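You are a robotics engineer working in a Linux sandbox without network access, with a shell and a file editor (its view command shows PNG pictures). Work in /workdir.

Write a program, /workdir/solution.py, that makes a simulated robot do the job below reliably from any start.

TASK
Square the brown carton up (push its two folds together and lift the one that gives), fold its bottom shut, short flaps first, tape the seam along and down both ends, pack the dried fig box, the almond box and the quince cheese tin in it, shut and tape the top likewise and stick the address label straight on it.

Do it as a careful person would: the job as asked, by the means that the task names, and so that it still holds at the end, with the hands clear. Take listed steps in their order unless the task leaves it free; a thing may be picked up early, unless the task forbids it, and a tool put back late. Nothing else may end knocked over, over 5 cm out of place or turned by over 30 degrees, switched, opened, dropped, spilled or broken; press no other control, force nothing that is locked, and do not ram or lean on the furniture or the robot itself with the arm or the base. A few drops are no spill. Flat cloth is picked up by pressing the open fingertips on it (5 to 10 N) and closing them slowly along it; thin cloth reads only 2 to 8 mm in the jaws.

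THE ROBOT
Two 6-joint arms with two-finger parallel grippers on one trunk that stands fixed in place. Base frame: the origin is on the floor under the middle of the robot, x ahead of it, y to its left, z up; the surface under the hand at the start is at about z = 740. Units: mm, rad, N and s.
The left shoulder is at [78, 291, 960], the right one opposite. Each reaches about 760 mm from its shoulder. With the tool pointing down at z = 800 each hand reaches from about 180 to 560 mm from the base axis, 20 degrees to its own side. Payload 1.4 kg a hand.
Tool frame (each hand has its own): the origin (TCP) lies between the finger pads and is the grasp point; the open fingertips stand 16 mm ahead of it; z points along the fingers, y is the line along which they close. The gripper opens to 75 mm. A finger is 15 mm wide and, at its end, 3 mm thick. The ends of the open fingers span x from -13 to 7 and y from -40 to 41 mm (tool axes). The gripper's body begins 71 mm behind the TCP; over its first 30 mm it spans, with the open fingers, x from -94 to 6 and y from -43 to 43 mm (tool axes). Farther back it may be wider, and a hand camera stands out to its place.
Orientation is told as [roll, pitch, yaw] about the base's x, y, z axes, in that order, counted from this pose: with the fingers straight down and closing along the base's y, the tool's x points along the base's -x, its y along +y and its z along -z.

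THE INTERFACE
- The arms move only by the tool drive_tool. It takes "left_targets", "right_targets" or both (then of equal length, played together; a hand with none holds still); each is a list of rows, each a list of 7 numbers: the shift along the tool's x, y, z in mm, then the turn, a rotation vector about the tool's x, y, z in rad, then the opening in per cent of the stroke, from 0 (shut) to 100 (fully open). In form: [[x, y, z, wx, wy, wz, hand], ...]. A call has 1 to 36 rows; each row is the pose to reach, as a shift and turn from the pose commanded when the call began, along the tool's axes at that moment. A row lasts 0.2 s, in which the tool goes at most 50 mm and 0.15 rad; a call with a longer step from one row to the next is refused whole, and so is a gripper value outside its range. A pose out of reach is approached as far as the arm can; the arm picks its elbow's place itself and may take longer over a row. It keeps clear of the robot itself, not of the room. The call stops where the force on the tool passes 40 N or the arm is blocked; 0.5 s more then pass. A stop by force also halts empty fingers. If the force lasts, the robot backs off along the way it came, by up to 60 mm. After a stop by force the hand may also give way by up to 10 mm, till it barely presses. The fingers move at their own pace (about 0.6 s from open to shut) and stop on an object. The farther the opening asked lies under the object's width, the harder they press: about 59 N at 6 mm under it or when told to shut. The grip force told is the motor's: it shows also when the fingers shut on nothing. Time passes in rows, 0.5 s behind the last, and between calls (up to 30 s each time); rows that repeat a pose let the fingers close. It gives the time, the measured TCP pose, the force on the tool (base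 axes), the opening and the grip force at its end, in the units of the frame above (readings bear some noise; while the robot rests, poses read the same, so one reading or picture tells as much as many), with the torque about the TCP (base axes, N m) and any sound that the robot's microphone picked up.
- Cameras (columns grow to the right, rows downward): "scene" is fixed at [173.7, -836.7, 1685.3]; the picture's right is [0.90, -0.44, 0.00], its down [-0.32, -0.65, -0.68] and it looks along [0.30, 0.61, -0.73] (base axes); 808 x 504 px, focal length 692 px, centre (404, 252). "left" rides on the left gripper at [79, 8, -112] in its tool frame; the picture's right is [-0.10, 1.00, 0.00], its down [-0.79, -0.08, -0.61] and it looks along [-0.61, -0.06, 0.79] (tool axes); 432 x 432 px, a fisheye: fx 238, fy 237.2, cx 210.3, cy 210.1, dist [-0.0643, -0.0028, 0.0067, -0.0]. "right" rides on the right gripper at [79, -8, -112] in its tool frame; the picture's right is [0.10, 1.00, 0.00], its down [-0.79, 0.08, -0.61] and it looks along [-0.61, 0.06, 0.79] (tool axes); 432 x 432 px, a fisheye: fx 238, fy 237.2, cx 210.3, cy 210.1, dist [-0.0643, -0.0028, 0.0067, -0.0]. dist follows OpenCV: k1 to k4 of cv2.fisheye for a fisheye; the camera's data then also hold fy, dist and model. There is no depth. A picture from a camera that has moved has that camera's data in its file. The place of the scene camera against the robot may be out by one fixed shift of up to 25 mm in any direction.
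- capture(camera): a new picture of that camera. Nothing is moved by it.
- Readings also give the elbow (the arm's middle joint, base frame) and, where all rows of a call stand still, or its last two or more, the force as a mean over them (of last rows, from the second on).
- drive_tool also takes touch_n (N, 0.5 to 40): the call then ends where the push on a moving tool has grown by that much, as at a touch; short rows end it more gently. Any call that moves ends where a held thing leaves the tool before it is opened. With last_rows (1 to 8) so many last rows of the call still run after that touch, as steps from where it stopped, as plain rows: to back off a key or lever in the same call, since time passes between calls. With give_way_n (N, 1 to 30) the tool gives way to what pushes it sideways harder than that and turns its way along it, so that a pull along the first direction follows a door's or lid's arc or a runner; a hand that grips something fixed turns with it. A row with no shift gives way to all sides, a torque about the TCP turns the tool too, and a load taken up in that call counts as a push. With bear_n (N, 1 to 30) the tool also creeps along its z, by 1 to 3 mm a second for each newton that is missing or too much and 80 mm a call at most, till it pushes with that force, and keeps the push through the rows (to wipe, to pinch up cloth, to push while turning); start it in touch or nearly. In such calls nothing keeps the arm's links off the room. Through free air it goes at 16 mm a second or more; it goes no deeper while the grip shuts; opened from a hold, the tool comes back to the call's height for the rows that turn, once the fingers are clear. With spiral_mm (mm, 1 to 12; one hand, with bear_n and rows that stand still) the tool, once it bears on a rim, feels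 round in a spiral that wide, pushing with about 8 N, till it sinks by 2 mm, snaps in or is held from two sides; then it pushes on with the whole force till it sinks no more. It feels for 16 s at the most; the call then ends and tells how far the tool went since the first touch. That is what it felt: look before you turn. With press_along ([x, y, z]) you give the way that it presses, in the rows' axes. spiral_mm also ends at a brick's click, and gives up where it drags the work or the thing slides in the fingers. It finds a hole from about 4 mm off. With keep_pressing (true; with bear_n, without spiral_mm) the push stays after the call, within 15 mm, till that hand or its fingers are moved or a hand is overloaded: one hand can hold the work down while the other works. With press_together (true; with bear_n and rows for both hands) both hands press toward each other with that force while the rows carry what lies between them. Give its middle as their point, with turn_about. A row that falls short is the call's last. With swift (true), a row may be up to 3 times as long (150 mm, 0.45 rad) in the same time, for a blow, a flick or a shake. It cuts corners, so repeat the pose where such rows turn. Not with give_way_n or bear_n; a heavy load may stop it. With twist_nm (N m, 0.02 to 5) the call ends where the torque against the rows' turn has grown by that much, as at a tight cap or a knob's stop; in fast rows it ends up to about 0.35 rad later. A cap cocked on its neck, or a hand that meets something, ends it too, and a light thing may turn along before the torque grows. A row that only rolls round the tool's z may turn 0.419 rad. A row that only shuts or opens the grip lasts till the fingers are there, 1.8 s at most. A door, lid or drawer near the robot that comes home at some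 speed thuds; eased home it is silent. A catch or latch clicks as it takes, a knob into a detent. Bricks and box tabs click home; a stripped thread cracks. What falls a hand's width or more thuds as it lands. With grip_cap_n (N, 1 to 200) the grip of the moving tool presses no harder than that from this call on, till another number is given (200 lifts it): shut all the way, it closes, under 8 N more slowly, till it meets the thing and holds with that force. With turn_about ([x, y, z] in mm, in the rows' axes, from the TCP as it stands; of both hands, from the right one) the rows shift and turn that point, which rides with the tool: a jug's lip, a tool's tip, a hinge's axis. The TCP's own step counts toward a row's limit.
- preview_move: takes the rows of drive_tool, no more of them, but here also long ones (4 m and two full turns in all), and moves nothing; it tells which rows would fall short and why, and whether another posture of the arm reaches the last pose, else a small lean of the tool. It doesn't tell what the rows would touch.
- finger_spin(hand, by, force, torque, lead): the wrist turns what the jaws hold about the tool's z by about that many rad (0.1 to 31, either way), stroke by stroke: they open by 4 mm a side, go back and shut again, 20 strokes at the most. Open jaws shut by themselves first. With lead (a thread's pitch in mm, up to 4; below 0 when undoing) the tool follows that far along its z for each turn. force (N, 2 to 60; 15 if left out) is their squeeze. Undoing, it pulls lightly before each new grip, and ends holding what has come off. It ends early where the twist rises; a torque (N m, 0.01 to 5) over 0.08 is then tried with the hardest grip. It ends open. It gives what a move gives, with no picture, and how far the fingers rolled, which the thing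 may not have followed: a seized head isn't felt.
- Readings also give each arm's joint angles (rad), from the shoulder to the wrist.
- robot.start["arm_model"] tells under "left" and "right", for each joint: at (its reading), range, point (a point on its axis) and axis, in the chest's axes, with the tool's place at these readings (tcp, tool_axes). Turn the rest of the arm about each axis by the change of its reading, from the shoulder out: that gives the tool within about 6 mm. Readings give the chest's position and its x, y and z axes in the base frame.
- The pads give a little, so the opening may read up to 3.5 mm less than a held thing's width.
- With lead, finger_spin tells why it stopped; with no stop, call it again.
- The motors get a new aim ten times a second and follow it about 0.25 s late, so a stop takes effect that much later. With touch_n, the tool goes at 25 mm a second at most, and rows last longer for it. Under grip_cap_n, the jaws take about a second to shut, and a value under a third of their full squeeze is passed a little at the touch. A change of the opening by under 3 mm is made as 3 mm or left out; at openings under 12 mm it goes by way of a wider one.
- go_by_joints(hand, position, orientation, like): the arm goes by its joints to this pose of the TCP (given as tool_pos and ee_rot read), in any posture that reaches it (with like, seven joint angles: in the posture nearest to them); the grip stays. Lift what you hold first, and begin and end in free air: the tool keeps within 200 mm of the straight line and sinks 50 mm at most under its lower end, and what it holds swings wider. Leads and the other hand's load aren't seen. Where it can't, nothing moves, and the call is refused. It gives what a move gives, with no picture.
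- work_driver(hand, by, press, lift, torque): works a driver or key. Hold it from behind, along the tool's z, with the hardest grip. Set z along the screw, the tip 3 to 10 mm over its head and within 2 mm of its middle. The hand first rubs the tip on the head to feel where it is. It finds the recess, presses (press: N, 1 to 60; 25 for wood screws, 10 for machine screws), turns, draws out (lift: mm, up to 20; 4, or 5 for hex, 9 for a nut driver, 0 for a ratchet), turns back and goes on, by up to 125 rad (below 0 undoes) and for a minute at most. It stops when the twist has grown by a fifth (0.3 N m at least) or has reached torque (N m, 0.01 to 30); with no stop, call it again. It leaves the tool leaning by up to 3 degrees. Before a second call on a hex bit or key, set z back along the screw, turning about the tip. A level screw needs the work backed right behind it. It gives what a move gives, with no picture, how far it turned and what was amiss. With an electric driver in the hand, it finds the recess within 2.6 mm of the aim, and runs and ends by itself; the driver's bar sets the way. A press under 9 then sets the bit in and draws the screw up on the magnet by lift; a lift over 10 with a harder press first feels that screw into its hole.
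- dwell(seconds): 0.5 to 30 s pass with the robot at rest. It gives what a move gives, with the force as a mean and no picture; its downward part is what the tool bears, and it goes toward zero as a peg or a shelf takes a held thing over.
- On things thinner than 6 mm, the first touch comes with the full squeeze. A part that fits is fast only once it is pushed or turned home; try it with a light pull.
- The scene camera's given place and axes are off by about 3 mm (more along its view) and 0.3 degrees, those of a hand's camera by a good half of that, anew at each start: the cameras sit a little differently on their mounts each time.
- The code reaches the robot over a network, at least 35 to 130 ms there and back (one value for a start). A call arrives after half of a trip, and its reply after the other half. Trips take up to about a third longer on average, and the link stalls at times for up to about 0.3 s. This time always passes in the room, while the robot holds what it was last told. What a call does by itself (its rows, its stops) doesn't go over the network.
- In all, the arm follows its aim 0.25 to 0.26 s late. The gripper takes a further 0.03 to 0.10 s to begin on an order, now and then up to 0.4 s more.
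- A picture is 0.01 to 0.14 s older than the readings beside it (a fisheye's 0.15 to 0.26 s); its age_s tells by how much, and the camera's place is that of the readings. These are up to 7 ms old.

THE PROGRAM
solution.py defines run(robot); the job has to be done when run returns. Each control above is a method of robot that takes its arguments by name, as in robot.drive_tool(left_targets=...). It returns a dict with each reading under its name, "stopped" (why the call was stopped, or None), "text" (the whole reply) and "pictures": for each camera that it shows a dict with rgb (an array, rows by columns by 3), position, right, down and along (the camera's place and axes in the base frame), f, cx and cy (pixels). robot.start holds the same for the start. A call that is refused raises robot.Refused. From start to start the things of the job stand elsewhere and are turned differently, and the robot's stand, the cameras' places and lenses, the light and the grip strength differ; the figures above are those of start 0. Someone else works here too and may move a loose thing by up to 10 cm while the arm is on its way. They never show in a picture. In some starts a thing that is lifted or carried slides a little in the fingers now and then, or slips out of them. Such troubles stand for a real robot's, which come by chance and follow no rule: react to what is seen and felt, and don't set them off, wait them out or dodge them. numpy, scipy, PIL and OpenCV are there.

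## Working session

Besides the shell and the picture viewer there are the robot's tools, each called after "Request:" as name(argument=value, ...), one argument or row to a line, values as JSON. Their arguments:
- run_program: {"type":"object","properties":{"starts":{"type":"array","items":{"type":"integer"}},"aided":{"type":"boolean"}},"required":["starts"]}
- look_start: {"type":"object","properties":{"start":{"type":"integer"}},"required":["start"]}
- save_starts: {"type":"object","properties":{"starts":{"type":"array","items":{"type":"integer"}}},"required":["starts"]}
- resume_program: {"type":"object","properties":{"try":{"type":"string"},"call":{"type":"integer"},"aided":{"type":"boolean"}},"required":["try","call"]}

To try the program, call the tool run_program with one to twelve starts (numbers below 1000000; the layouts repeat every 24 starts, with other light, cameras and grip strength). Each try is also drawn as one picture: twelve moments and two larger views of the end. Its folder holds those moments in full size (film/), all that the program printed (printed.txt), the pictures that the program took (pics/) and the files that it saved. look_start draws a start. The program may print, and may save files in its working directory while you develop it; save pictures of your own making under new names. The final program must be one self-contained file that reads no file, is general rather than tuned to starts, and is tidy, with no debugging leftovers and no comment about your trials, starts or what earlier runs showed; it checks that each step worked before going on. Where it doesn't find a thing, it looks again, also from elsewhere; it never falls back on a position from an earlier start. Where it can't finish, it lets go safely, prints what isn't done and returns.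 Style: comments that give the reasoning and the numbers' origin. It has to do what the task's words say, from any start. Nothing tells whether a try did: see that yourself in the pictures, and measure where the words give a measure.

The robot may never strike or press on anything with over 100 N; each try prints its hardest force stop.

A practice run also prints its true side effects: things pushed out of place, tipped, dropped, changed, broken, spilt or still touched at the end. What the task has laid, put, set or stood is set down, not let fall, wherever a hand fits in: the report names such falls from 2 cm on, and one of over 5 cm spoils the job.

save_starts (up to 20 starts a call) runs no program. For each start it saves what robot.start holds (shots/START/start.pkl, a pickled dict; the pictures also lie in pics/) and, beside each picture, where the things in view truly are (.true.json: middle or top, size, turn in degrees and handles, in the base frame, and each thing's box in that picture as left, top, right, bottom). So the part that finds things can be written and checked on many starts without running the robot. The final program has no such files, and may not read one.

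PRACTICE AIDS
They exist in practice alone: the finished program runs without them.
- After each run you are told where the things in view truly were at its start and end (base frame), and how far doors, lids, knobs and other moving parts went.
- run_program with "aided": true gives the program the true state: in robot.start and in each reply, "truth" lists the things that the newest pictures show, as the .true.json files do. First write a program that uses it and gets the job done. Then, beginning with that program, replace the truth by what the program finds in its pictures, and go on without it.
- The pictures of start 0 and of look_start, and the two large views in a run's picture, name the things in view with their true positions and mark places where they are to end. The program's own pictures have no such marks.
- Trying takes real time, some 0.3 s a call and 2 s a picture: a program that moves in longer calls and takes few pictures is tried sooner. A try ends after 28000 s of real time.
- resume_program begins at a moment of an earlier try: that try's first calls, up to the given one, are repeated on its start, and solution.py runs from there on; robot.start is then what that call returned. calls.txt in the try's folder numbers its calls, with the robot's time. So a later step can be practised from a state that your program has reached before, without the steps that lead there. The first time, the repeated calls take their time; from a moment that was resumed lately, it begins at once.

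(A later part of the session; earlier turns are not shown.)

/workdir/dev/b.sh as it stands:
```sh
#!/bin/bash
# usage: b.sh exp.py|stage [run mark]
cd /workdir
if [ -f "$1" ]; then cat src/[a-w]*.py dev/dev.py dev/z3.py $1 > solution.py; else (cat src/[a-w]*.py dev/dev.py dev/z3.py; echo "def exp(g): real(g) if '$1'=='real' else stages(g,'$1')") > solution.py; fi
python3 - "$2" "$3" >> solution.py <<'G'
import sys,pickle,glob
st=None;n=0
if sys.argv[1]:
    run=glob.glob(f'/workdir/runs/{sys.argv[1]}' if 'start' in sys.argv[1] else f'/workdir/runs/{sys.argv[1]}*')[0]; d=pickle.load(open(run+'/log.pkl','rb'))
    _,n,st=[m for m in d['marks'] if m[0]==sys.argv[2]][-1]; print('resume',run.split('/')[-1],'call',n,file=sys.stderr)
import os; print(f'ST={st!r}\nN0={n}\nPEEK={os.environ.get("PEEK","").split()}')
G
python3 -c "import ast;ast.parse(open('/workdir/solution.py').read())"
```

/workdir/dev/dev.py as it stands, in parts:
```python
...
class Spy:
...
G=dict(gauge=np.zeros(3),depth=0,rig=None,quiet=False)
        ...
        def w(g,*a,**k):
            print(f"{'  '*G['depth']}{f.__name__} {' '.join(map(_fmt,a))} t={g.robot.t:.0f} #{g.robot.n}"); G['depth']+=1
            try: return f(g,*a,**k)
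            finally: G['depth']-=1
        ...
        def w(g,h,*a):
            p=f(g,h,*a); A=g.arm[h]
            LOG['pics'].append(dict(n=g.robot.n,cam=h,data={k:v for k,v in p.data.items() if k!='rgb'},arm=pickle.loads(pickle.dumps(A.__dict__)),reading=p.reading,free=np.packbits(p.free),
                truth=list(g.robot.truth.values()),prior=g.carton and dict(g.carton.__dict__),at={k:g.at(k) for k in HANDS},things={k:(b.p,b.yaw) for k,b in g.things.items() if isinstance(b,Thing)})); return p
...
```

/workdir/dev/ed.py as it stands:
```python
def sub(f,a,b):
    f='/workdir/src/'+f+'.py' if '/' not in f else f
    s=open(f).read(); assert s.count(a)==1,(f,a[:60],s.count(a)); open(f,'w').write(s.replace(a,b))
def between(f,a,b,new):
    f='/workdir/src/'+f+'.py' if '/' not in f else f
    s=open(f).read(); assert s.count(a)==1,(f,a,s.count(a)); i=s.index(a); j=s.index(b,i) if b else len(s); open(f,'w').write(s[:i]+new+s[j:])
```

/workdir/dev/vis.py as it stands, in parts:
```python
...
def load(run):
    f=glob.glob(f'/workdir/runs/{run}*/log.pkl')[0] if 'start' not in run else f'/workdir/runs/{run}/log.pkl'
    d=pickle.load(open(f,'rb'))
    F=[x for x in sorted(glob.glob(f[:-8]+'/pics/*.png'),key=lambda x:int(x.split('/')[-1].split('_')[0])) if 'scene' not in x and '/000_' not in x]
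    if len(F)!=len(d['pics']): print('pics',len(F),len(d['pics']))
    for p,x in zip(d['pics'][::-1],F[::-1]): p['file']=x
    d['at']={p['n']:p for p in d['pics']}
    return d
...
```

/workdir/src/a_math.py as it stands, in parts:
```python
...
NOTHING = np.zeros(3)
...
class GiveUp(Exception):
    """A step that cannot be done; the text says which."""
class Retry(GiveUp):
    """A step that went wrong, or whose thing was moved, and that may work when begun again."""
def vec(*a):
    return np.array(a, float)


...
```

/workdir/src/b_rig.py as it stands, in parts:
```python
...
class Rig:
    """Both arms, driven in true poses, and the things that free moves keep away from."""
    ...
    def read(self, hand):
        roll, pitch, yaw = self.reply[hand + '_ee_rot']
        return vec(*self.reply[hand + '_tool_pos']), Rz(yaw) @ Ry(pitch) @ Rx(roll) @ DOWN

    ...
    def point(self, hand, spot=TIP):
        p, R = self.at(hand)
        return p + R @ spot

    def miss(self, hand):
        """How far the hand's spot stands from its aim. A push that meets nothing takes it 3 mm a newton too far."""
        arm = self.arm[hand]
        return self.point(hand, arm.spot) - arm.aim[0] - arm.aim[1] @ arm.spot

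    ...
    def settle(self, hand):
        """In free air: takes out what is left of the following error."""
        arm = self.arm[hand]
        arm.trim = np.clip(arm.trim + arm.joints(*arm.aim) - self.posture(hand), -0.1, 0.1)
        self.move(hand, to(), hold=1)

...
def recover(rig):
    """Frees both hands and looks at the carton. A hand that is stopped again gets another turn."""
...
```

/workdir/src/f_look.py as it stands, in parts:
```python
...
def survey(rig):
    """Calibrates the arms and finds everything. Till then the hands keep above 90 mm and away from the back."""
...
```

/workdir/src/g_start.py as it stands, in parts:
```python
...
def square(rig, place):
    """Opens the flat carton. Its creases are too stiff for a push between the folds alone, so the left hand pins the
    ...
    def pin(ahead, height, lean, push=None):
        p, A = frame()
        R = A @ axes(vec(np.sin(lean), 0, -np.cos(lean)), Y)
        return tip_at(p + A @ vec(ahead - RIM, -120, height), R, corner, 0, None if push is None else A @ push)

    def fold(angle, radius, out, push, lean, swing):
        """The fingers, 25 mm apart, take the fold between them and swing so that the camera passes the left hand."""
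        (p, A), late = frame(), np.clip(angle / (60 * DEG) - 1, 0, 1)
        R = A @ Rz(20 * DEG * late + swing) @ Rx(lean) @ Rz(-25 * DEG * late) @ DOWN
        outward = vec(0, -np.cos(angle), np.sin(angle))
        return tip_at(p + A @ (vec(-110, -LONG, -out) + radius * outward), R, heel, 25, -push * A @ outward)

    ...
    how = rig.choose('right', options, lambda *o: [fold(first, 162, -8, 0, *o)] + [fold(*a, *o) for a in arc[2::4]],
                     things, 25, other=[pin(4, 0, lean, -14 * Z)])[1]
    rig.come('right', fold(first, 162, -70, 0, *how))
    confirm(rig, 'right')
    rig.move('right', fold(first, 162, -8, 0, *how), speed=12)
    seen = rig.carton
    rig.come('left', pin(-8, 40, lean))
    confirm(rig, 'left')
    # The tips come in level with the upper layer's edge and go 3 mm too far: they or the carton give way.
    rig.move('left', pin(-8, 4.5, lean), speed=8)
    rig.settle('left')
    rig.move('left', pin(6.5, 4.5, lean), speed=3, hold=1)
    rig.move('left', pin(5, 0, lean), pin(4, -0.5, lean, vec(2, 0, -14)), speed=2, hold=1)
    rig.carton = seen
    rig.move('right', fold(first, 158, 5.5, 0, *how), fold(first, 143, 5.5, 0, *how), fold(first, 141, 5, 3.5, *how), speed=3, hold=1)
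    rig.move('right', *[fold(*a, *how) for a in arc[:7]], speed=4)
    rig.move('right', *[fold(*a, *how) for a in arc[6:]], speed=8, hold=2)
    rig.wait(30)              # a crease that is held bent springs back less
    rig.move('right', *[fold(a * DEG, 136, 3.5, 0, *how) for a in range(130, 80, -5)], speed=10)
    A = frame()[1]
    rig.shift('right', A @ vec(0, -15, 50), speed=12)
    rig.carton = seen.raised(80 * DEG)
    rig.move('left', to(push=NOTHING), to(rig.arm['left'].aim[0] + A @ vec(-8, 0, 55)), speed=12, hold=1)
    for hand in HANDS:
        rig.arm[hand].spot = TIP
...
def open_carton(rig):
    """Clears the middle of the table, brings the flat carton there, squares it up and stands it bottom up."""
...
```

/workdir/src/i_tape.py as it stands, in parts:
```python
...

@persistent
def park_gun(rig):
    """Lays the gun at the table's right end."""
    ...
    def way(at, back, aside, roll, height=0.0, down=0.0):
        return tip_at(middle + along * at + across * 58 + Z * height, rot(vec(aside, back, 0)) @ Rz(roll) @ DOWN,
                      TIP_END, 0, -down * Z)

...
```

```bash
cd /workdir && export OMP_NUM_THREADS=1 && sed -n 150,260p dev/dev.py | cut -c1-220; cat dev/z5.py | head -30
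```

```text
    if isinstance(a,(list,tuple)): return '('+' '.join(map(_fmt,a))+')' if len(a)<7 else '..'
    if isinstance(a,np.ndarray): return str(np.round(a).astype(int)) if a.ndim==1 else 'R'
    if isinstance(a,float): return f'{a/DEG:.0f}d' if abs(a)<3.3 else f'{a:.0f}'
    return str(a) if isinstance(a,(str,int,np.integer)) else '.'
def hooks():
    N=globals()
    def patch(name,make): N[name]=make(N[name])
    def traced(f):
        @wraps(f)
        def w(g,*a,**k):
            print(f"{'  '*G['depth']}{f.__name__} {' '.join(map(_fmt,a))} t={g.robot.t:.0f} #{g.robot.n}"); G['depth']+=1
            try: return f(g,*a,**k)
            finally: G['depth']-=1
        return w
    for n in TRACED:
        if n in N: patch(n,traced)
    def _snap(f):
        def w(g,h,*a):
            p=f(g,h,*a); A=g.arm[h]
            LOG['pics'].append(dict(n=g.robot.n,cam=h,data={k:v for k,v in p.data.items() if k!='rgb'},arm=pickle.loads(pickle.dumps(A.__dict__)),reading=p.reading,free=np.packbits(p.free),
                truth=list(g.robot.truth.values()),prior=g.carton and dict(g.carton.__dict__),at={k:g.at(k) for k in HANDS},things={k:(b.p,b.yaw) for k,b in g.things.items() if isinstance(b,Thing)})); return p
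        return w
    def _in(f):
        def w(p,c,*a):
            fit=f(p,c,*a); g=G['rig']; t=true_carton(g.robot.truth,fit.carton if fit else c); kn=true_carton.known if t else None
            txt=f'     [#{g.robot.n} {p.hand[0]}] '+(f'{tell(fit.carton,None,False)} m{fit.matched:.0f} s{fit.share:.2f}' if fit else 'NO FIT')
            if t and fit:
                k=fit.carton; txt+=f" | err {np.round(k.p-t.p-G['gauge']).astype(int)} {np.round(rotvec(k.R@t.R.T)/DEG,1)} sk{(k.skew-t.skew)/DEG:.0f} "+' '.join(f'{(k.flaps[UP,w]-t.flaps[UP,w])/DEG:.0f}' if (UP,w) in kn
            elif t: txt+=' | true '+tell(t,kn)
            print(txt); return fit
        return w
    def _look(f):
        def w(g,h):
            T=set(g.touched)-{"lid"}; k=f(g,h); t=true_carton(g.robot.truth,k)
            if T and t: print('      =>',' '.join(f"{x} {k.flaps[UP,x]/DEG:.0f} (true {t.flaps[UP,x]/DEG:.0f})" for x in T))
            return k
        return w
    def _label(f):
        def w(p,P,R,*a):
            r=f(p,P,R,*a); g=G['rig']; t=g.robot.truth.get('address label'); tc=true_carton(g.robot.truth,g.carton)
            print(f'     [#{g.robot.n}] label',r and (np.round(r[0]-P,1),round((r[1]-heading(R[:,0]))/DEG,1)),'true',t and tc and (np.round(seam(tc)[1]@(vec(*t['centre'])-seam(tc)[0]),1),round(wrap((t['yaw']+90)*DEG-labe
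        return w
    if not DRY: patch('label_in',_label)
    def _locate(f):
        def w(P,n,*a):
            r=f(P,n,*a); g=G['rig']; t=truepose(g.robot.truth,n)
            if len(P)==1 or not r: print(f'     [#{g.robot.n}]',_fmt(r) if r else n+' NONE',*(['err',np.round(r.p-t[0]-G['gauge'],1),round(wrap(r.yaw-t[1],np.pi)/DEG*(n!='tin'),1)] if r and t else []))
            return r
        return w
    def _survey(f):
        @wraps(f)
        def w(g):
            f(g); T={}
            for p in LOG['pics']: T.update(things(p['truth']))
            t=true_carton(T,g.carton)
            if t: G['gauge']=(g.carton.p-t.p)*vec(1,1,0)
            print('   gauge',np.round(G['gauge']),'carton',_fmt(g.carton),round(g.carton.yaw/DEG),'table x>%.0f y %.0f..%.0f'%(g.table.centre[0]-g.table.half[0],g.table.centre[1]-g.table.half[1],g.table.centre[1]+g.table
        return w
    def _choose(f):
        def w(g,h,*a,**k):
            r=f(g,h,*a,**k)
            if r[0]<.95 or not G['quiet']: print(f"{'  '*G['depth']} choose {h[0]} {r[0]:.2f} {_fmt(r[1])}")
            return r
        return w
    def _recover(f):
        def w(g):
            import sys; print('  !!RETRY',str(sys.exc_info()[1])[:120]); f(g)
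        return w
    if not DRY: patch('snap',_snap); patch('carton_in',_in); patch('carton_near',_in); patch('locate',_locate); patch('look',_look); patch('survey',_survey)
    def _go(f):
        def w(g,*a,**k):
            import sys
            f(g,*a,**k); fr=sys._getframe(1)
            while fr.f_code.co_name in('move','shift','roll','grip_flap','leave_flap','w'): fr=fr.f_back
            if fr.f_code.co_name in PEEK and not DRY:
                g.robot.capture(camera='scene'); t=true_carton(g.robot.truth,g.carton); s=''
                for h in HANDS:
                    if k.get(h) is not None:
                        s+=f' {h[0]} miss {np.round(g.miss(h),1)} {np.round(rotvec(g.at(h)[1]@g.arm[h].aim[1].T)/DEG).astype(int)} w{g.opening(h):.0f}'
                        if t: s+=f" rel {np.round(Rz(-t.yaw)@(g.point(h,g.arm[h].spot)-G['gauge']-t.p),1)}"
                print(f'      .{fr.f_lineno} #{g.robot.n}',tell(t,true_carton.known if t else None,False),'|'+s)
        return w
    Rig.go=_go(Rig.go)
    def _play(f):
        def w(g,rows):
            import sys
            f(g,rows); fr=sys._getframe(1); who=[]
            while fr and len(who)<5: who.append(fr.f_code.co_name); fr=fr.f_back
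            for h in rows:
                a=g.arm[h]; LOG.setdefault('plays',[]).append(dict(n=g.robot.n,h=h,who=who,sent=ik(h,*a.sent)[0],read=ik(h,*g.read(h))[0],sense=a.sense.copy(),trim=a.trim.copy(),push=a.push.copy(),load=a.load,miss=g.miss
        return w
    Rig.play=_play(Rig.play)
    patch('recover',_recover); Rig.choose=_choose(Rig.choose)
TRACED='tear_off pull_out survey park_gun set_aside take put drag taped square stand_up shift_open crease overbend bend_long hold_shut hold_beside tape lay_tape tumble pack lay_label press_label return_gun search'.split(
DRY=False
REAL=run
def run(robot):
    np.set_printoptions(suppress=True,precision=2,linewidth=200); cv2.setNumThreads(1)
    spy=Spy(robot); spy.n=N0; hooks()
    with open('log.txt','w') as f, contextlib.redirect_stdout(f):
        try: exp(restore(spy,pickle.loads(ST) if ST else None))
        except Exception:
            import traceback; print(''.join(traceback.format_exc().splitlines(True)[-7:]))
        finally: print(f'END t={spy.t:.0f} calls {spy.n} cpu {_time.process_time():.0f}'); pickle.dump(LOG,open('log.pkl','wb'))
def exp(g):
    survey(g); park_gun(g); flat=g.carton; virt=standing(vec(454,-90),3.5*DEG,False).but(skew=88*DEG); g.carton=virt
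    grip,=taping_grip(g)[1]; g.carton=flat; fetch_gun(g,grip); g.carton=virt; a=g.arm['right']; G['quiet']=True
    for stage in ((-END-ROLLER_RADIUS-10,-TAIL,0,0,0),(-END,30,0,0,0)):
        way=Roller(g).ways(stage)[0]
        with suppress(Retry): g.travel('right',way)
        q=a.joints(*way[:2]); st=a.strain(q,NOTHING); print('strain',st/DEG,q)
        def cmd(s): return fk('right',q+st-a.offset+(DRAG+PLAY)*np.array(s))
        def trial(states,n=2):
            out=''
            for k in range(n):
                if a.unsure or k==0: a.sent=cmd([0]*6); g.anchor('right')
                p0,R0=a.sent; pre=[cmd(np.array([1,-1,-1,-2,1,1])*(1,-2,2)[k])]*2
                P=pre+[cmd(s) for s in states]; rows=[[*R0.T@(p-p0),*rotvec(R0.T@R),0] for p,R in P]
                with contextlib.redirect_stdout(None): r=g.reply=g.robot.drive_tool(right_targets=rows)
                a.sent=P[-1]; a.unsure=bool(r['stopped'])
                lag=P[-1][0]-vec(*r['right_tool_pos']); F=vec(*r['right_wrist_force'])
                out+=f" | STOP {norm(lag)-33:.0f}" if r['stopped'] else f" | {norm(lag):.0f} {np.round(F).astype(int)} ex{norm(lag)-25-4*norm(F):.0f}"
            print(states[-1],out)
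        for big in product((1,-1),repeat=3): trial([[*big,2,0,0]],3)
        for s in ([0,-1,1,2,0,0],[0,1,-1,2,0,0],[0,-1.5,1.5,2,0,0],[0,1.5,-1.5,2,0,0],[0,-1,1,1,0,0],[0,1,-1,1,0,0],[0,1,-1,3,0,0],[0,-1,1,3,0,0]): trial([s],3)
```

```bash
cd /workdir && export OMP_NUM_THREADS=1 && for f in runs/08[015]*/log.txt; do echo $(basename $(dirname $f) | cut -c10-) $(grep -o 'gauge \[[^]]*\]' $f | head -1) $(grep -o 'table x>[0-9]*' $f) $(grep -m1 -o '^ *square ([^)]*)' $f); done | sed 's/  */ /g' | column -c 200; python3 - <<'E'
import json,glob
t=json.load(open(glob.glob('/workdir/shots/0/pics/*scene*.true.json')[0])); t=t.get('things',t) if isinstance(t,dict) else t
print([x['name'] for x in t])
E
```

```text
['dried fig box', 'brown carton inside', 'almond box', 'quince cheese tin', 'address label', 'brown carton back bottom flap', 'brown carton right bottom flap', 'brown carton front bottom flap', 'brown carton left bottom flap', 'brown carton back wall', 'brown carton right wall', 'brown carton left wall', 'brown carton back top flap', 'brown carton right top flap', 'brown carton front top flap', 'brown carton left top flap']bash: column: command not found
```

```bash
cd /workdir && export OMP_NUM_THREADS=1 && for f in runs/08[015]*/log.txt; do echo -n $(basename $(dirname $f) | cut -c10-) $(grep -o 'gauge \[[^]]*\]' $f | head -1) $(grep -o 'table x>[0-9]*' $f | cut -c7-) $(grep -m1 -o '^ *square ([^)]*)' $f | cut -d'(' -f2) '| '; done | sed 's/  */ /g; s/gauge//g; s/ 0d)//g'
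```

```text
10  [-1. 2. -0.] x>240 | 11  [-2. 3. -0.] x>250 | 12  [-15. -3. -0.] x>240 | 13  [-5. 2. -0.] x>250 | 15  [ 7. -2. -0.] x>320 | 16  [ 1. -0. -0.] x>210 | 17  [-7. 4. -0.] x>250 | 18  [-6. -1. -0.] x>250 | 19  [-14. -3. -0.] x>290 | 2  [ 8. -0. -0.] x>270 | 20  [-14. -0. -0.] x>240 | 8  [-2. 4. -0.] x>300 | 25  [-18. 3. -0.] x>190 [ 460 -120] | 26  [10. 1. -0.] x>270 [ 470 -120] | 27  [15. 1. -0.] x>270 [ 470 -130] | 28  [-16. -5. -0.] x>190 [ 470 -120] | 30  [ 2. 3. -0.] x>310 [ 470 -160] | 34  [-2. 2. -0.] x>240 [ 470 -190] | 35  [-2. 1. -0.] x>260 [ 470 -120] | 36  [-14. -3. -0.] x>240 [ 470 -170] | 37  [-5. 0. -0.] x>250 [ 470 -180] | 45  [ 4. 1. -0.] x>310 [ 470 -120] | 46  [-10. -0. -0.] x>300 [ 470 -130] | 47  [-10. 6. -0.] x>240 [ 470 -120] | 48  [ 1. -1. -0.] x>310 [ 470 -120] | 49  [-20. 3. -0.] x>190 [ 460 -120] | 50  [10. 1. -0.] x>270 [ 470 -120] | 52  [-19. -3. -0.] x>190 [ 470 -120] | 53  [ 4. 3. -0.] x>350 [ 500 -120] | 55  [-4. 1. -0.] x>250 [ 470 -120] | 56  [-2. 7. -0.] x>300 [ 470 -120] | 57  [-1. 2. -0.] x>310 [ 470 -120] | 61  [-5. 2. -0.] x>250 [ 470 -180] | 62  [-7. 2. -0.] x>340 [ 490 -120] | 63  [ 8. -3. -0.] x>320 [ 470 -120] | 64  [ 1. -0. -0.] x>210 [ 470 -120] | 
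```

```bash
cd /workdir && export OMP_NUM_THREADS=1 && python3 - <<'E'
exec(open('dev/ed.py').read())
between('g_start',"    # The tips come in level with the upper layer's edge","    rig.carton = seen\n","""    # The tips come in level with the upper layer's edge and go 3 mm too far: they or the carton give way. Only 3 mm
    # higher or lower they would miss it, so they feel for the table first.
    rig.move('left', pin(-8, 5, lean), speed=8)
    rig.move('left', pin(-8, -1, lean), pin(-8, -1, lean, -7 * Z), speed=3, hold=1)
    table = rig.miss('left')[2]
    up = table + FEEL if abs(table) < 9 else 0
    rig.move('left', pin(-8, up, lean, NOTHING), pin(-8, up + 4.5, lean), speed=3, hold=1)
    rig.settle('left')
    rig.move('left', pin(6.5, up + 4.5, lean), speed=3, hold=1)
    rig.move('left', pin(5, up, lean), pin(4, up - 0.5, lean, vec(2, 0, -14)), speed=2, hold=1)
""")
sub('g_start',"""    rig.move('right', *[fold(*a, *how) for a in arc[:7]], speed=4)
""","""    if rig.miss('right')[1] > 7:
        raise Retry('the carton slides from under the left hand')
    rig.move('right', *[fold(*a, *how) for a in arc[:7]], speed=4)
""")
sub('g_start',"@persistent\ndef square(","FEEL = 0\n\n\n@persistent\ndef square(")
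E
cat > dev/z6.py <<'E'
def exp(g):
    N=globals(); G['quiet']=True; sq=square; mv=Rig.move
    def move(g,h,*w,**k):
        import sys
        if sys._getframe(1).f_code.co_name=='square':
            if h=='right' and k.get('speed')==4:
                z=g.read('left')[0][2]; mv(g,h,*w[:2],**k); print('XX lift',np.round(g.miss('right')),'left rose',round(g.read('left')[0][2]-z,1)); mv(g,h,*w[:1],**k); raise Retry('test')
            mv(g,h,*w,**k)
            if k.get('hold'): print('XX',h[0],np.round(g.miss(h),1),round(g.point(h,g.arm[h].spot)[2],1))
        else: mv(g,h,*w,**k)
    Rig.move=move
    def test(g,place):
        for f in (0,-2,2,-4,4,6):
            N['FEEL']=f; print('XX FEEL',f)
            try: sq.__wrapped__.__wrapped__(g,place)
            except Retry as e:
                print('XX',e); recover(g)
        raise GiveUp('end')
    N['square']=test
    survey(g); open_carton(g)
E
dev/b.sh dev/z6.py; grep -n "def persistent" -A3 src/b_rig.py
```

```text
420:def persistent(step):
421-    """Lets a step begin again when it meets trouble. Each step starts from what was last seen."""
422-    @wraps(step)
423-    def tries(rig, *args):
```

Request:
run_program(
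  starts=[85,74,73,77],
  aided=true,
)

```text
start 85: the program ran to its end; ended at 476 s after 250 calls; force stops 0; side effects: none; picture: runs/086_start85/film.png
truly, at the start (base frame, mm): dried fig box middle [456.0, 193.0, 758.0], turned -76.0 degrees; almond box middle [374.0, 364.0, 757.0], turned 57.0 degrees; quince cheese tin middle [321.0, -308.0, 762.0], turned -108.0 degrees; address label middle [583.0, 195.0, 815.0], turned -107.0 degrees; brown carton back top flap middle [365.0, -186.0, 751.0], turned to 0.0 degrees (shut 90.0, open 0.0); brown carton back wall middle [371.0, -92.0, 751.0], turned to 178.0 degrees (shut 90.0, open 0.0); brown carton front top flap middle [515.0, -196.0, 742.0], turned to 0.0 degrees (shut 90.0, open 0.0); brown carton back bottom flap middle [378.0, 2.0, 751.0], turned to 0.0 degrees (shut 90.0, open 0.0); brown carton left top flap middle [545.0, -194.0, 748.0], turned to 0.0 degrees (shut 90.0, open 0.0); brown carton left wall middle [551.0, -104.0, 748.0], turned to 2.0 degrees (shut 90.0, open 0.0); brown carton front bottom flap middle [527.0, -8.0, 742.0], turned to 0.0 degrees (shut 90.0, open 0.0); brown carton left bottom flap middle [557.0, -14.0, 748.0], turned to 0.0 degrees (shut 90.0, open 0.0); red tape gun middle [458.0, -453.0, 769.0], turned -14.0 degrees; label feeder middle [608.0, 187.0, 777.0], turned -107.0 degrees
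truly, at the end (base frame, mm): dried fig box middle [366.0, 238.0, 758.0], turned 167.0 degrees; brown carton inside top [437.0, -76.0, 819.0], turned -91.0 degrees; almond box middle [374.0, 364.0, 757.0], turned 57.0 degrees; quince cheese tin middle [322.0, -481.0, 762.0], turned 16.0 degrees; address label middle [583.0, 195.0, 815.0], turned -107.0 degrees; brown carton right bottom flap middle [393.0, -256.0, 746.0], turned to 1.1 degrees (shut 90.0, open 0.0); brown carton back bottom flap middle [390.0, -225.0, 752.0], turned to -1.2 degrees (shut 90.0, open 0.0); brown carton left bottom flap middle [397.0, -45.0, 748.0], turned to 0.9 degrees (shut 90.0, open 0.0); brown carton back wall middle [484.0, -227.0, 751.0], turned to 178.0 degrees (shut 90.0, open 0.0); brown carton left wall middle [487.0, -47.0, 748.0], turned to 2.0 degrees (shut 90.0, open 0.0); brown carton front bottom flap middle [393.0, -75.0, 742.0], turned to -0.5 degrees (shut 90.0, open 0.0); brown carton left top flap middle [577.0, -49.0, 748.0], turned to -0.0 degrees (shut 90.0, open 0.0); brown carton front top flap middle [580.0, -79.0, 742.0], turned to 0.4 degrees (shut 90.0, open 0.0); brown carton back top flap middle [577.0, -229.0, 751.0], turned to 0.1 degrees (shut 90.0, open 0.0); label feeder middle [608.0, 187.0, 777.0], turned -107.0 degrees; red tape gun middle [400.0, -614.0, 769.0], turned 35.0 degrees
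truly, parts that move: brown carton back top flap turns from 90 (shut) to 0 (open) degrees: 0 at the start, 0 to 0.1 on the way, 0.1 at the end; brown carton back wall turns from 90 (shut) to 0 (open) degrees: 178 at the start, 169.2 to 178 on the way, 178 at the end; brown carton front top flap turns from 90 (shut) to 0 (open) degrees: 0 at the start, 0 to 0.4 on the way, 0.4 at the end; brown carton back bottom flap turns from 90 (shut) to 0 (open) degrees: 0 at the start, -6.7 to 0 on the way, -1.2 at the end; brown carton left top flap turns from 90 (shut) to 0 (open) degrees: 0 at the start, 0 to 0 on the way, -0 at the end; brown carton left wall turns from 90 (shut) to 0 (open) degrees: 2 at the start, 2 to 10.8 on the way, 2 at the end; brown carton front bottom flap turns from 90 (shut) to 0 (open) degrees: 0 at the start, -6 to 0.1 on the way, -0.5 at the end; brown carton left bottom flap turns from 90 (shut) to 0 (open) degrees: 0 at the start, 0 to 6.2 on the way, 0.9 at the end

start 74: the program ran to its end; ended at 577 s after 292 calls; force stops 0; side effects: none; picture: runs/086_start74/film.png
truly, at the start (base frame, mm): brown carton middle [409.0, -38.0, 742.0], turned -28.0 degrees; dried fig box middle [365.0, 202.0, 758.0], turned -120.0 degrees; brown carton inside top [386.0, -81.0, 818.0], turned -28.0 degrees; almond box middle [463.0, 255.0, 757.0], turned 82.0 degrees; quince cheese tin middle [413.0, -243.0, 762.0], turned -103.0 degrees; address label middle [550.0, 263.0, 815.0], turned -94.0 degrees; brown carton left bottom flap middle [340.0, -102.0, 748.0], turned to 0.0 degrees (shut 90.0, open 0.0); brown carton front bottom flap middle [365.0, -120.0, 742.0], turned to 0.0 degrees (shut 90.0, open 0.0);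 brown carton left wall middle [383.0, -23.0, 748.0], turned to 2.0 degrees (shut 90.0, open 0.0); brown carton left top flap middle [426.0, 56.0, 748.0], turned to 0.0 degrees (shut 90.0, open 0.0); brown carton front top flap middle [454.0, 45.0, 742.0], turned to 0.0 degrees (shut 90.0, open 0.0); brown carton back bottom flap middle [497.0, -191.0, 751.0], turned to 0.0 degrees (shut 90.0, open 0.0); brown carton back wall middle [541.0, -109.0, 751.0], turned to 178.0 degrees (shut 90.0, open 0.0); label feeder middle [575.0, 262.0, 777.0], turned -94.0 degrees; brown carton back top flap middle [586.0, -26.0, 751.0], turned to 0.0 degrees (shut 90.0, open 0.0); red tape gun middle [482.0, -405.0, 769.0], turned 10.0 degrees
truly, at the end (base frame, mm): dried fig box middle [336.0, 236.0, 758.0], turned -13.0 degrees; brown carton inside top [404.0, -31.0, 819.0], turned -87.0 degrees; almond box middle [326.0, 361.0, 757.0], turned -168.0 degrees; quince cheese tin middle [355.0, -412.0, 762.0], turned 37.0 degrees; address label middle [550.0, 263.0, 815.0], turned -94.0 degrees; brown carton right bottom flap middle [372.0, -213.0, 746.0], turned to 1.2 degrees (shut 90.0, open 0.0); brown carton back bottom flap middle [367.0, -183.0, 752.0], turned to -1.2 degrees (shut 90.0, open 0.0); brown carton left bottom flap middle [362.0, -3.0, 748.0], turned to 1.0 degrees (shut 90.0, open 0.0); brown carton back wall middle [461.0, -179.0, 751.0], turned to 178.0 degrees (shut 90.0, open 0.0); brown carton left wall middle [452.0, 1.0, 748.0], turned to 2.0 degrees (shut 90.0, open 0.0); brown carton front bottom flap middle [360.0, -33.0, 742.0], turned to -0.6 degrees (shut 90.0, open 0.0); brown carton left top flap middle [542.0, 5.0, 748.0], turned to -0.1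 degrees (shut 90.0, open 0.0); brown carton front top flap middle [547.0, -24.0, 742.0], turned to 0.5 degrees (shut 90.0, open 0.0); brown carton back top flap middle [554.0, -174.0, 751.0], turned to 0.0 degrees (shut 90.0, open 0.0); label feeder middle [575.0, 262.0, 777.0], turned -94.0 degrees; red tape gun middle [371.0, -606.0, 769.0], turned 49.0 degrees
truly, parts that move: brown carton left bottom flap turns from 90 (shut) to 0 (open) degrees: 0 at the start, 0 to 6.1 on the way, 1 at the end; brown carton front bottom flap turns from 90 (shut) to 0 (open) degrees: 0 at the start, -5.9 to 0.2 on the way, -0.6 at the end; brown carton left wall turns from 90 (shut) to 0 (open) degrees: 2 at the start, 2 to 10.7 on the way, 2 at the end; brown carton left top flap turns from 90 (shut) to 0 (open) degrees: 0 at the start, -0.1 to 0 on the way, -0.1 at the end; brown carton front top flap turns from 90 (shut) to 0 (open) degrees: 0 at the start, 0 to 0.5 on the way, 0.5 at the end; brown carton back bottom flap turns from 90 (shut) to 0 (open) degrees: 0 at the start, -6 to 0 on the way, -1.2 at the end; brown carton back wall turns from 90 (shut) to 0 (open) degrees: 178 at the start, 169.3 to 178 on the way, 178 at the end; brown carton back top flap turns from 90 (shut) to 0 (open) degrees: 0 at the start, 0 to 0 on the way, 0 at the end

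start 73: the program ran to its end; ended at 486 s after 252 calls; force stops 0; side effects: none; picture: runs/086_start73/film.png
truly, at the start (base frame, mm): brown carton middle [390.0, -7.0, 742.0], turned -80.0 degrees; dried fig box middle [284.0, 257.0, 758.0], turned 46.0 degrees; brown carton inside top [341.0, -16.0, 818.0], turned -80.0 degrees; almond box middle [437.0, 194.0, 757.0], turned 87.0 degrees; quince cheese tin middle [252.0, -309.0, 762.0], turned -75.0 degrees; address label middle [530.0, 266.0, 815.0], turned -76.0 degrees; brown carton back bottom flap middle [324.0, -171.0, 751.0], turned to 0.0 degrees (shut 90.0, open 0.0); brown carton right bottom flap middle [333.0, -200.0, 744.0], turned to -0.0 degrees (shut 90.0, open 0.0); brown carton back wall middle [416.0, -155.0, 751.0], turned to 178.0 degrees (shut 90.0, open 0.0); brown carton front bottom flap middle [297.0, -23.0, 742.0], turned to 0.0 degrees (shut 90.0, open 0.0); brown carton left bottom flap middle [296.0, 7.0, 748.0], turned to 0.0 degrees (shut 90.0, open 0.0); brown carton right wall middle [421.0, -184.0, 744.0], turned to 2.0 degrees (shut 90.0, open 0.0); brown carton left wall middle [385.0, 23.0, 748.0], turned to 2.0 degrees (shut 90.0, open 0.0); brown carton left top flap middle [473.0, 38.0, 748.0], turned to 0.0 degrees (shut 90.0, open 0.0); brown carton back top flap middle [508.0, -138.0, 751.0], turned to 0.0 degrees (shut 90.0, open 0.0); label feeder middle [555.0, 273.0, 777.0], turned -76.0 degrees
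truly, at the end (base frame, mm): dried fig box middle [284.0, 257.0, 758.0], turned 46.0 degrees; brown carton inside top [437.0, -21.0, 819.0], turned -91.0 degrees; almond box middle [406.0, 380.0, 757.0], turned -165.0 degrees; quince cheese tin middle [310.0, -413.0, 762.0], turned -40.0 degrees; address label middle [530.0, 266.0, 815.0], turned -76.0 degrees; brown carton right bottom flap middle [395.0, -201.0, 745.0], turned to 1.1 degrees (shut 90.0, open 0.0); brown carton back bottom flap middle [391.0, -170.0, 751.0], turned to -0.7 degrees (shut 90.0, open 0.0); brown carton right wall middle [485.0, -202.0, 744.0], turned to 2.0 degrees (shut 90.0, open 0.0); brown carton left bottom flap middle [397.0, 10.0, 749.0], turned to -0.9 degrees (shut 90.0, open 0.0); brown carton back wall middle [485.0, -171.0, 751.0], turned to 178.0 degrees (shut 90.0, open 0.0); brown carton left wall middle [487.0, 9.0, 748.0], turned to 2.0 degrees (shut 90.0, open 0.0); brown carton front bottom flap middle [393.0, -20.0, 742.0], turned to -0.1 degrees (shut 90.0, open 0.0); brown carton left top flap middle [577.0, 8.0, 748.0], turned to -0.0 degrees (shut 90.0, open 0.0); brown carton front top flap middle [580.0, -22.0, 742.0], turned to 0.4 degrees (shut 90.0, open 0.0); brown carton back top flap middle [579.0, -172.0, 751.0], turned to 0.0 degrees (shut 90.0, open 0.0); label feeder middle [555.0, 273.0, 777.0], turned -76.0 degrees
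truly, parts that move: brown carton back bottom flap turns from 90 (shut) to 0 (open) degrees: 0 at the start, -0.7 to 0 on the way, -0.7 at the end; brown carton right bottom flap turns from 90 (shut) to 0 (open) degrees: -0 at the start, -0 to 1.4 on the way, 1.1 at the end; brown carton back wall turns from 90 (shut) to 0 (open) degrees: 178 at the start, 169.7 to 178 on the way, 178 at the end; brown carton front bottom flap turns from 90 (shut) to 0 (open) degrees: 0 at the start, -1 to 0.1 on the way, -0.1 at the end; brown carton left bottom flap turns from 90 (shut) to 0 (open) degrees: 0 at the start, -1.2 to 0 on the way, -0.9 at the end; brown carton right wall turns from 90 (shut) to 0 (open) degrees: 2 at the start, 2 to 10.3 on the way, 2 at the end; brown carton left wall turns from 90 (shut) to 0 (open) degrees: 2 at the start, 2 to 10.3 on the way, 2 at the end; brown carton left top flap turns from 90 (shut) to 0 (open) degrees: 0 at the start, 0 to 0 on the way, -0 at the end

start 77: the program ran to its end; ended at 572 s after 299 calls; force stops 0; side effects: none; picture: runs/086_start77/film.png
truly, at the start (base frame, mm): brown carton middle [494.0, -60.0, 742.0], turned -59.0 degrees; dried fig box middle [426.0, 212.0, 758.0], turned -62.0 degrees; brown carton inside top [451.0, -86.0, 818.0], turned -59.0 degrees; almond box middle [483.0, 339.0, 757.0], turned 179.0 degrees; quince cheese tin middle [409.0, -233.0, 762.0], turned -91.0 degrees; address label middle [651.0, 281.0, 815.0], turned -85.0 degrees; brown carton left bottom flap middle [401.0, -81.0, 748.0], turned to 0.0 degrees (shut 90.0, open 0.0); brown carton front bottom flap middle [413.0, -109.0, 742.0], turned to 0.0 degrees (shut 90.0, open 0.0);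 brown carton left wall middle [478.0, -34.0, 748.0], turned to 2.0 degrees (shut 90.0, open 0.0); brown carton back bottom flap middle [492.0, -237.0, 751.0], turned to 0.0 degrees (shut 90.0, open 0.0); brown carton left top flap middle [555.0, 13.0, 748.0], turned to 0.0 degrees (shut 90.0, open 0.0); brown carton front top flap middle [574.0, -11.0, 742.0], turned to 0.0 degrees (shut 90.0, open 0.0); brown carton back wall middle [572.0, -188.0, 751.0], turned to 178.0 degrees (shut 90.0, open 0.0)
truly, at the end (base frame, mm): dried fig box middle [439.0, 234.0, 758.0], turned -10.0 degrees; brown carton inside top [451.0, -35.0, 819.0], turned -90.0 degrees; almond box middle [414.0, 355.0, 757.0], turned 159.0 degrees; quince cheese tin middle [409.0, -414.0, 762.0], turned 52.0 degrees; address label middle [651.0, 281.0, 815.0], turned -85.0 degrees; brown carton right bottom flap middle [410.0, -215.0, 746.0], turned to 1.1 degrees (shut 90.0, open 0.0); brown carton back bottom flap middle [406.0, -185.0, 752.0], turned to -1.2 degrees (shut 90.0, open 0.0); brown carton left bottom flap middle [410.0, -5.0, 748.0], turned to 0.8 degrees (shut 90.0, open 0.0); brown carton left wall middle [500.0, -5.0, 748.0], turned to 2.0 degrees (shut 90.0, open 0.0); brown carton back wall middle [500.0, -185.0, 751.0], turned to 178.0 degrees (shut 90.0, open 0.0); brown carton front bottom flap middle [406.0, -35.0, 742.0], turned to -0.5 degrees (shut 90.0, open 0.0); brown carton left top flap middle [590.0, -5.0, 748.0], turned to -0.0 degrees (shut 90.0, open 0.0); brown carton front top flap middle [594.0, -35.0, 742.0], turned to 0.4 degrees (shut 90.0, open 0.0); brown carton back top flap middle [594.0, -185.0, 751.0], turned to 0.1 degrees (shut 90.0, open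 0.0); red tape gun middle [405.0, -620.0, 769.0], turned 37.0 degrees; label feeder middle [677.0, 283.0, 777.0], turned -85.0 degrees
truly, parts that move: brown carton left bottom flap turns from 90 (shut) to 0 (open) degrees: 0 at the start, 0 to 6.1 on the way, 0.8 at the end; brown carton front bottom flap turns from 90 (shut) to 0 (open) degrees: 0 at the start, -5.9 to 0.1 on the way, -0.5 at the end; brown carton left wall turns from 90 (shut) to 0 (open) degrees: 2 at the start, 2 to 10.7 on the way, 2 at the end; brown carton back bottom flap turns from 90 (shut) to 0 (open) degrees: 0 at the start, -6.4 to 0.5 on the way, -1.2 at the end; brown carton left top flap turns from 90 (shut) to 0 (open) degrees: 0 at the start, -0.1 to 0 on the way, -0 at the end; brown carton front top flap turns from 90 (shut) to 0 (open) degrees: 0 at the start, 0 to 0.5 on the way, 0.4 at the end; brown carton back wall turns from 90 (shut) to 0 (open) degrees: 178 at the start, 169.3 to 178 on the way, 178 at the end; brown carton back top flap turns from 90 (shut) to 0 (open) degrees: 0 at the start, 0 to 0.1 on the way, 0.1 at the end
```

```bash
cd /workdir && for s in 85 74 73 77; do echo == $s; python3 - $s <<'E'
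import sys,re
L=open(f'/workdir/runs/086_start{sys.argv[1]}/log.txt').read()
for part in L.split('XX FEEL')[1:]:
    e=re.findall(r' l\] .*err (\[.*?\])',part.split('XX l')[0]); x=[re.sub(r'\s+',' ',l[3:]) for l in part.splitlines() if l.startswith('XX')]
    print(part.split()[0],e[-1] if e else '',' | '.join(x).replace('[ ','[').replace('the carton slides from under the left hand','SLIDES').replace('| test',''))
E
done
```

```text
== 85
0 [ 1 -5  3] l [-1. 1.5 1.4] 745.3 | l [1.1 2.8 -1.9] 749.0 | l [1.1 -0. 1.6] 752.5 | l [2.9 -0.5 1.1] 747.1 | r [-2.3 -2.3 -0.3] 737.9 | lift [-2. -3. -4.] left rose 0.0 
-2 [ 0 -9  4] l [-3.4 0.2 2.3] 745.6 | l [-1.2 0.7 -1.1] 748.0 | l [1. -0.4 2. ] 751.3 | l [2.7 -0.6 2.7] 746.9 | r [-3.9 3.6 0.1] 739.9 | lift [-4. 3. -4.] left rose 0.0 
2 [ 0 -9  3] l [-4.5 0.9 2.2] 745.2 | l [-2.4 2.3 -4.5] 748.2 | l [2.7 -3.7 6. ] 758.9 | l [4.5 -3.6 6.1] 753.9 | r [-2.4 3.8 -1.3] 738.5 | lift [0. 1. -13.] left rose 0.5 
-4 [ 1 -9  3] l [-2.3 -1.3 2. ] 745.0 | l [-0. -1.6 1.6] 748.0 | l [0.3 -0.7 3.1] 749.8 | l [2. -0.3 3.8] 745.4 | r [-3.6 2.8 -0.3] 739.2 | lift [-3. 3. -3.] left rose 0.0 
4 [ 1 -4  4] l [-2.4 -0.8 -0.3] 745.9 | l [-1.1 -0.5 -5. ] 750.3 | l [-0.1 2.7 2.3] 757.8 | l [-1.5 1.1 -4.4] 746.0 | r [-2.1 -1.3 -0. ] 738.7 | lift [-2. -1. -4.] left rose 0.0 
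6 [ 0 -6  4] l [-2.6 -0.4 -0.3] 745.0 | l [-0.9 0.7 -5. ] 751.6 | l [1.3 1.5 4.1] 760.7 | l [3.6 0.2 2. ] 753.7 | r [-3.6 -0.1 -0.9] 737.7 | lift [0. -2. -12.] left rose 1.0 
== 74
0 [ 0 -5  1] l [-1.4 5.3 2. ] 745.3 | l [0.7 5.9 -3.5] 747.3 | l [-3.5 -3.2 -0.6] 750.2 | l [-1. -1.8 1.5] 747.3 | r [-2.1 -1. 0.3] 740.1 | lift [-2. -1. -1.] left rose 0.0 
-2 [ 0 -1  1] l [-1. 5.1 1.4] 744.9 | l [0.6 4.6 -1.9] 746.5 | l [-1. -1.7 2. ] 750.4 | l [1.2 -0.6 3.7] 747.1 | r [-1.4 -3.7 0.9] 739.5 | lift [-1. -4. -3.] left rose 0.0 
2 [ 0 -5  1] l [-2.5 -1.5 1.7] 745.0 | l [0.6 -3.4 0.3] 752.8 | l [-2.4 4. 0.8] 753.2 | l [-0.8 6. -0.5] 747.0 | r [-4.2 -2. 0.1] 739.5 | lift [-4. -2. -3.] left rose 0.0 
-4 [ 0 -5  1] l [-1.7 0.9 2. ] 744.7 | l [-0.1 -0.6 0.4] 746.6 | l [-6.6 0.7 0.3] 746.5 | l [-4.3 2.8 2.8] 744.0 | r [-7.8 12.5 2.3] 741.8 | SLIDES
4 [-2 -2  2] l [-1.3 -0.9 -1.2] 744.5 | l [-0.1 0.1 -4.3] 749.7 | l [2.1 -1.1 4.8] 758.7 | l [3.5 -1.6 5.5] 754.4 | r [-0.3 -4. 0.8] 739.4 | lift [3. -5. -12.] left rose 0.7 
6 [ 2 -3  1] l [1.2 1.3 1.8] 745.1 | l [4.3 1.3 -3.3] 753.2 | l [0.6 -0. 3. ] 759.6 | l [1.9 -0.3 3.4] 755.0 | r [-1. -0.6 -0.2] 739.4 | lift [3. -2. -12.] left rose 1.3 
== 73
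0 [0 1 0] l [0.2 4.1 -0.7] 742.0 | l [2.6 5.2 -1.9] 745.6 | l [1. -6.4 2.2] 749.7 | l [1.8 -7.5 0.7] 743.2 | r [1.1 -4. 1.9] 740.7 | lift [1. -4. -3.] left rose 0.0 
-2 [-1 -2  0] l [-2.6 -2. -1.5] 742.0 | l [-0.6 1.4 -0.5] 745.1 | l [2.3 -2.3 2.4] 747.9 | l [4.1 -2.8 2. ] 742.5 | r [1.4 -4.5 0.9] 740.8 | lift [2. -5. -3.] left rose -0.1 
2 [-1 -3 -1] l [-0.9 1.7 0.4] 741.9 | l [1.4 2.6 -3.6] 745.8 | l [-1.8 0.3 0.2] 749.6 | l [-1. -0.9 -1. ] 743.3 | r [1.2 -2.7 0.8] 740.4 | lift [1. -3. -5.] left rose 0.1 
-4 [-2  0  0] l [-2.1 5.3 -2.2] 741.4 | l [1.4 4. 1.7] 744.6 | l [-1.6 -3.3 1.2] 744.0 | l [-0.1 -4.5 1.5] 739.3 | r [-2.4 11.3 3.9] 744.2 | SLIDES
4 [-2  1  1] l [-3.9 1.8 -2.6] 742.1 | l [-1.1 1.7 -5.1] 746.5 | l [0.5 1.3 2.2] 753.7 | l [-0.5 0.9 -3.4] 743.1 | r [1.4 -3.1 0.4] 740.3 | lift [2. -4. -4.] left rose 0.0 
6 [-2 -3  0] l [-3.6 2.7 -1.2] 741.9 | l [-0.6 1.1 -3.3] 750.1 | l [-0.1 1.2 1.4] 754.8 | l [-3.5 -0.1 -7.7] 740.6 | r [-5.4 11.9 4.4] 744.9 | SLIDES
== 77
0 [ 0 -2 -1] l [-4.3 4. -3.5] 738.6 | l [-1.1 3.4 -2.5] 741.5 | l [1.2 1.4 0.2] 744.3 | l [2.6 0.7 0.1] 739.1 | r [-2.7 -4.4 -0.4] 737.8 | lift [-3. -5. -4.] left rose 0.0 
-2 [-1 -1 -1] l [-3.1 0.5 -3.5] 738.5 | l [-1.8 2.1 -0.8] 741.2 | l [1.3 -2.9 3. ] 745.0 | l [2.8 -3.1 2.7] 739.7 | r [-2.6 -3.2 -1.2] 737.3 | lift [-3. -3. -5.] left rose 0.0 
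2 [-2 -1 -1] l [-3.1 1. -3.7] 738.6 | l [-1.8 3.2 -4.6] 741.5 | l [-0.1 0.9 2.9] 748.9 | l [-0.2 -0.6 -1.1] 739.9 | r [-2.3 -4. -1.5] 737.1 | lift [-2. -4. -6.] left rose 0.0 
-4 [ 0 -1 -1] l [-1.4 2.8 -3.1] 739.1 | l [1.4 3.1 0.9] 741.5 | l [-1.8 -1.3 0.7] 741.2 | l [-0. -1.1 1.2] 736.7 | r [-6.4 14. 1.8] 741.6 | SLIDES
4 [-1 -1 -1] l [-3.8 2.4 -3. ] 738.9 | l [-2.4 5.3 -6. ] 742.4 | l [3. -5.6 6.2] 754.6 | l [3.7 -7.9 4.2] 747.6 | r [-3.1 -3.5 -0.8] 737.7 | lift [-1. -5. -14.] left rose 0.4 
6 [-2 -1 -1] l [-4.6 5. -3.3] 738.7 | l [-3.2 6.9 -6. ] 744.2 | l [2.5 -4.1 5. ] 755.1 | l [3.7 -4.9 2.1] 747.2 | r [-1.9 -5.7 2.1] 740.9 | lift [-0. -7. -12.] left rose 0.3 
```

```bash
cd /workdir && export OMP_NUM_THREADS=1 && python3 - <<'E'
exec(open('dev/ed.py').read())
between('g_start',"    # The tips come in level with the upper layer's edge","    rig.carton = seen\n","""    # The tips come in level with the upper layer's edge and go 3 mm too far: they or the carton give way. They meet it
    # from 4 to 12 mm above the height at which they feel the table.
    rig.move('left', pin(-8, 5, lean), speed=8)
    rig.move('left', pin(-8, -1, lean), pin(-8, -1, lean, -7 * Z), speed=3, hold=1)
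    table = rig.miss('left')[2] - 1
    table = table if abs(table) < 10 else -2       # past the table's edge, they go by the picture
    rig.move('left', pin(-8, table, lean, NOTHING), pin(-16, table + 8, lean), pin(-5, table + 8, lean), speed=4, hold=1)
    rig.settle('left')
    rig.move('left', pin(6.5, table + 8, lean), speed=3, hold=1)
    rig.move('left', pin(5, table + 2, lean), pin(4, table + 1, lean, vec(2, 0, -14)), speed=2, hold=1)
    if rig.miss('left')[2] > 4.5:
        raise Retry('the left hand pins both layers of the carton')
""")
sub('g_start',"FEEL = 0\n\n\n","")
E
dev/L 085_start49 '^ *return_gun' 170 | head -30; grep -n "RETRY" -B8 -A6 runs/085_start49/log.txt | sed -n 18,60p | cut -c1-200
```

```text
return_gun t=1804 #780
 take right gun ([-95 -28 -6] R) t=1804 #780
 [#784] gun@[413 -585]34 err [1.3 -3.3 0. ] -0.1
 put right gun@[457 -327]25 t=1817 #787
 >> #793 t=1826 right hand out of reach, approached as far as the arm can : row 1 (row 1: the arm can't take that pose from this posture; short by 0.0 mm and 0.105 rad)
 [#795] gun@[481 -332]23 err [-1.2 -4.1 0.1] -0.1
 !!RETRY the gun keeps being moved
 [#799 r] c=[455 -107 794] yaw 4.0 skew 92 UP n90 l90 f90 r90 m176 s0.72 | err [-1 2 -3] [-0.1 0. -0.2] sk0 -0 -2 -0 -2
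 take right gun ([-95 -28 -6] R) t=1836 #799
 [#803] gun@[482 -329]23 err [0.2 -1.4 0.1] 0.1
 put right gun@[457 -327]25 t=1848 #806
 [#814] gun@[459 -317]23 err [-1.3 3. -0.6] 1.0
== mark done call 814 t=1856 cpu 74
== mark x call 815 t=1859 cpu 74
The parcel is packed, taped and labelled.
END t=1859 calls 815 cpu 74
313-return_gun  t=1804 #780
314-   choose r 1.00 (([-95 -28  -6] R))
315-  take right gun ([-95 -28  -6] R) t=1804 #780
316-     [#784] gun@[ 413 -585]34 err [ 1.3 -3.3  0. ] -0.1
317-  put right gun@[ 457 -327]25 t=1817 #787
318-   >> #793 t=1826 right hand out of reach, approached as far as the arm can : row 1 (row 1: the arm can't take that pose from this posture; short by 0.0 mm and 0.105 rad)
319-     [#795] gun@[ 481 -332]23 err [-1.2 -4.1  0.1] -0.1
320:  !!RETRY the gun keeps being moved
321-   choose r 1.00 (0d 0d 0d 1)
322-     [#799 r] c=[ 455 -107  794] yaw 4.0 skew 92 UP n90 l90 f90 r90 m176 s0.72 | err [-1  2 -3] [-0.1  0.  -0.2] sk0 -0 -2 -0 -2
323-   choose r 1.00 (([-95 -28  -6] R))
324-  take right gun ([-95 -28  -6] R) t=1836 #799
325-     [#803] gun@[ 482 -329]23 err [ 0.2 -1.4  0.1] 0.1
326-  put right gun@[ 457 -327]25 t=1848 #806
```

```bash
cd /workdir && export OMP_NUM_THREADS=1 && python3 - <<'E'
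import pickle,numpy as np
np.set_printoptions(suppress=True,precision=2,linewidth=200)
d=pickle.load(open('runs/085_start49/log.pkl','rb'))
P={p['n']:p for p in d['plays'] if p['h']=='right'}
for e in d['log']:
    if 783<=e['n']<=795 and e['name']!='capture':
        r=e['r']; p=P.get(e['n'])
        print(e['n'],e['name'],np.array(r['right_tool_pos']).round(),np.array(r['right_joint angles']),'sent',p and p['sent'],r['right_grip_width'],r.get('stopped'))
E
sed -n 1,40p runs/085_start49/calls.txt | head -3; grep -E "^79[1-4]" runs/085_start49/calls.txt | cut -c1-600
```

```text
783 drive_tool [ 363. -678.  840.] [-0.81  0.88  0.    1.12  1.06  1.57 -1.38] sent [-0.81  0.89  1.14  1.04  1.58 -1.38] 49.6 None
785 drive_tool [ 360. -678.  774.] [-0.81  0.95  0.    1.26  0.84  1.58 -1.38] sent [-0.81  0.98  1.27  0.82  1.58 -1.39] 49.6 None
786 drive_tool [ 359. -679.  774.] [-0.81  0.95  0.    1.26  0.84  1.58 -1.39] sent None 21.6 None
787 drive_tool [ 360. -678.  806.] [-0.81  0.91  0.    1.21  0.94  1.57 -1.38] sent [-0.81  0.87  1.19  0.95  1.56 -1.39] 21.6 None
788 drive_tool [ 403. -397.  804.] [-0.2   0.56  0.    1.83  0.68  1.58 -0.63] sent [-0.2   0.52  1.82  0.66  1.57 -0.62] 21.6 None
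789 drive_tool [ 403. -398.  806.] [-0.2   0.56  0.    1.83  0.68  1.58 -0.63] sent [-0.2   0.51  1.83  0.66  1.56 -0.62] 21.6 None
791 drive_tool [ 424. -401.  782.] [-0.2   0.6   0.    1.86  0.5   1.57 -0.63] sent [-0.2   0.62  1.87  0.53  1.56 -0.62] 21.6 None
792 drive_tool [ 422. -400.  780.] [-0.2   0.61  0.    1.86  0.5   1.57 -0.62] sent [-0.2   0.64  1.88  0.55  1.58 -0.62] 21.6 None
793 drive_tool [ 424. -401.  781.] [-0.2   0.6   0.    1.86  0.5   1.57 -0.62] sent None 49.6 None
794 drive_tool [ 392. -395.  837.] [-0.21  0.37  0.    1.96  0.62  1.57 -0.62] sent [-0.2   0.48  1.78  0.79  1.58 -0.62] 49.6 None
1 1.7 s drive_tool
2 3.4 s drive_tool
3 4.4 s dwell
791 1823.3 s drive_tool
792 1824.3 s drive_tool
793 1826.1 s drive_tool
794 1827.5 s drive_tool
```

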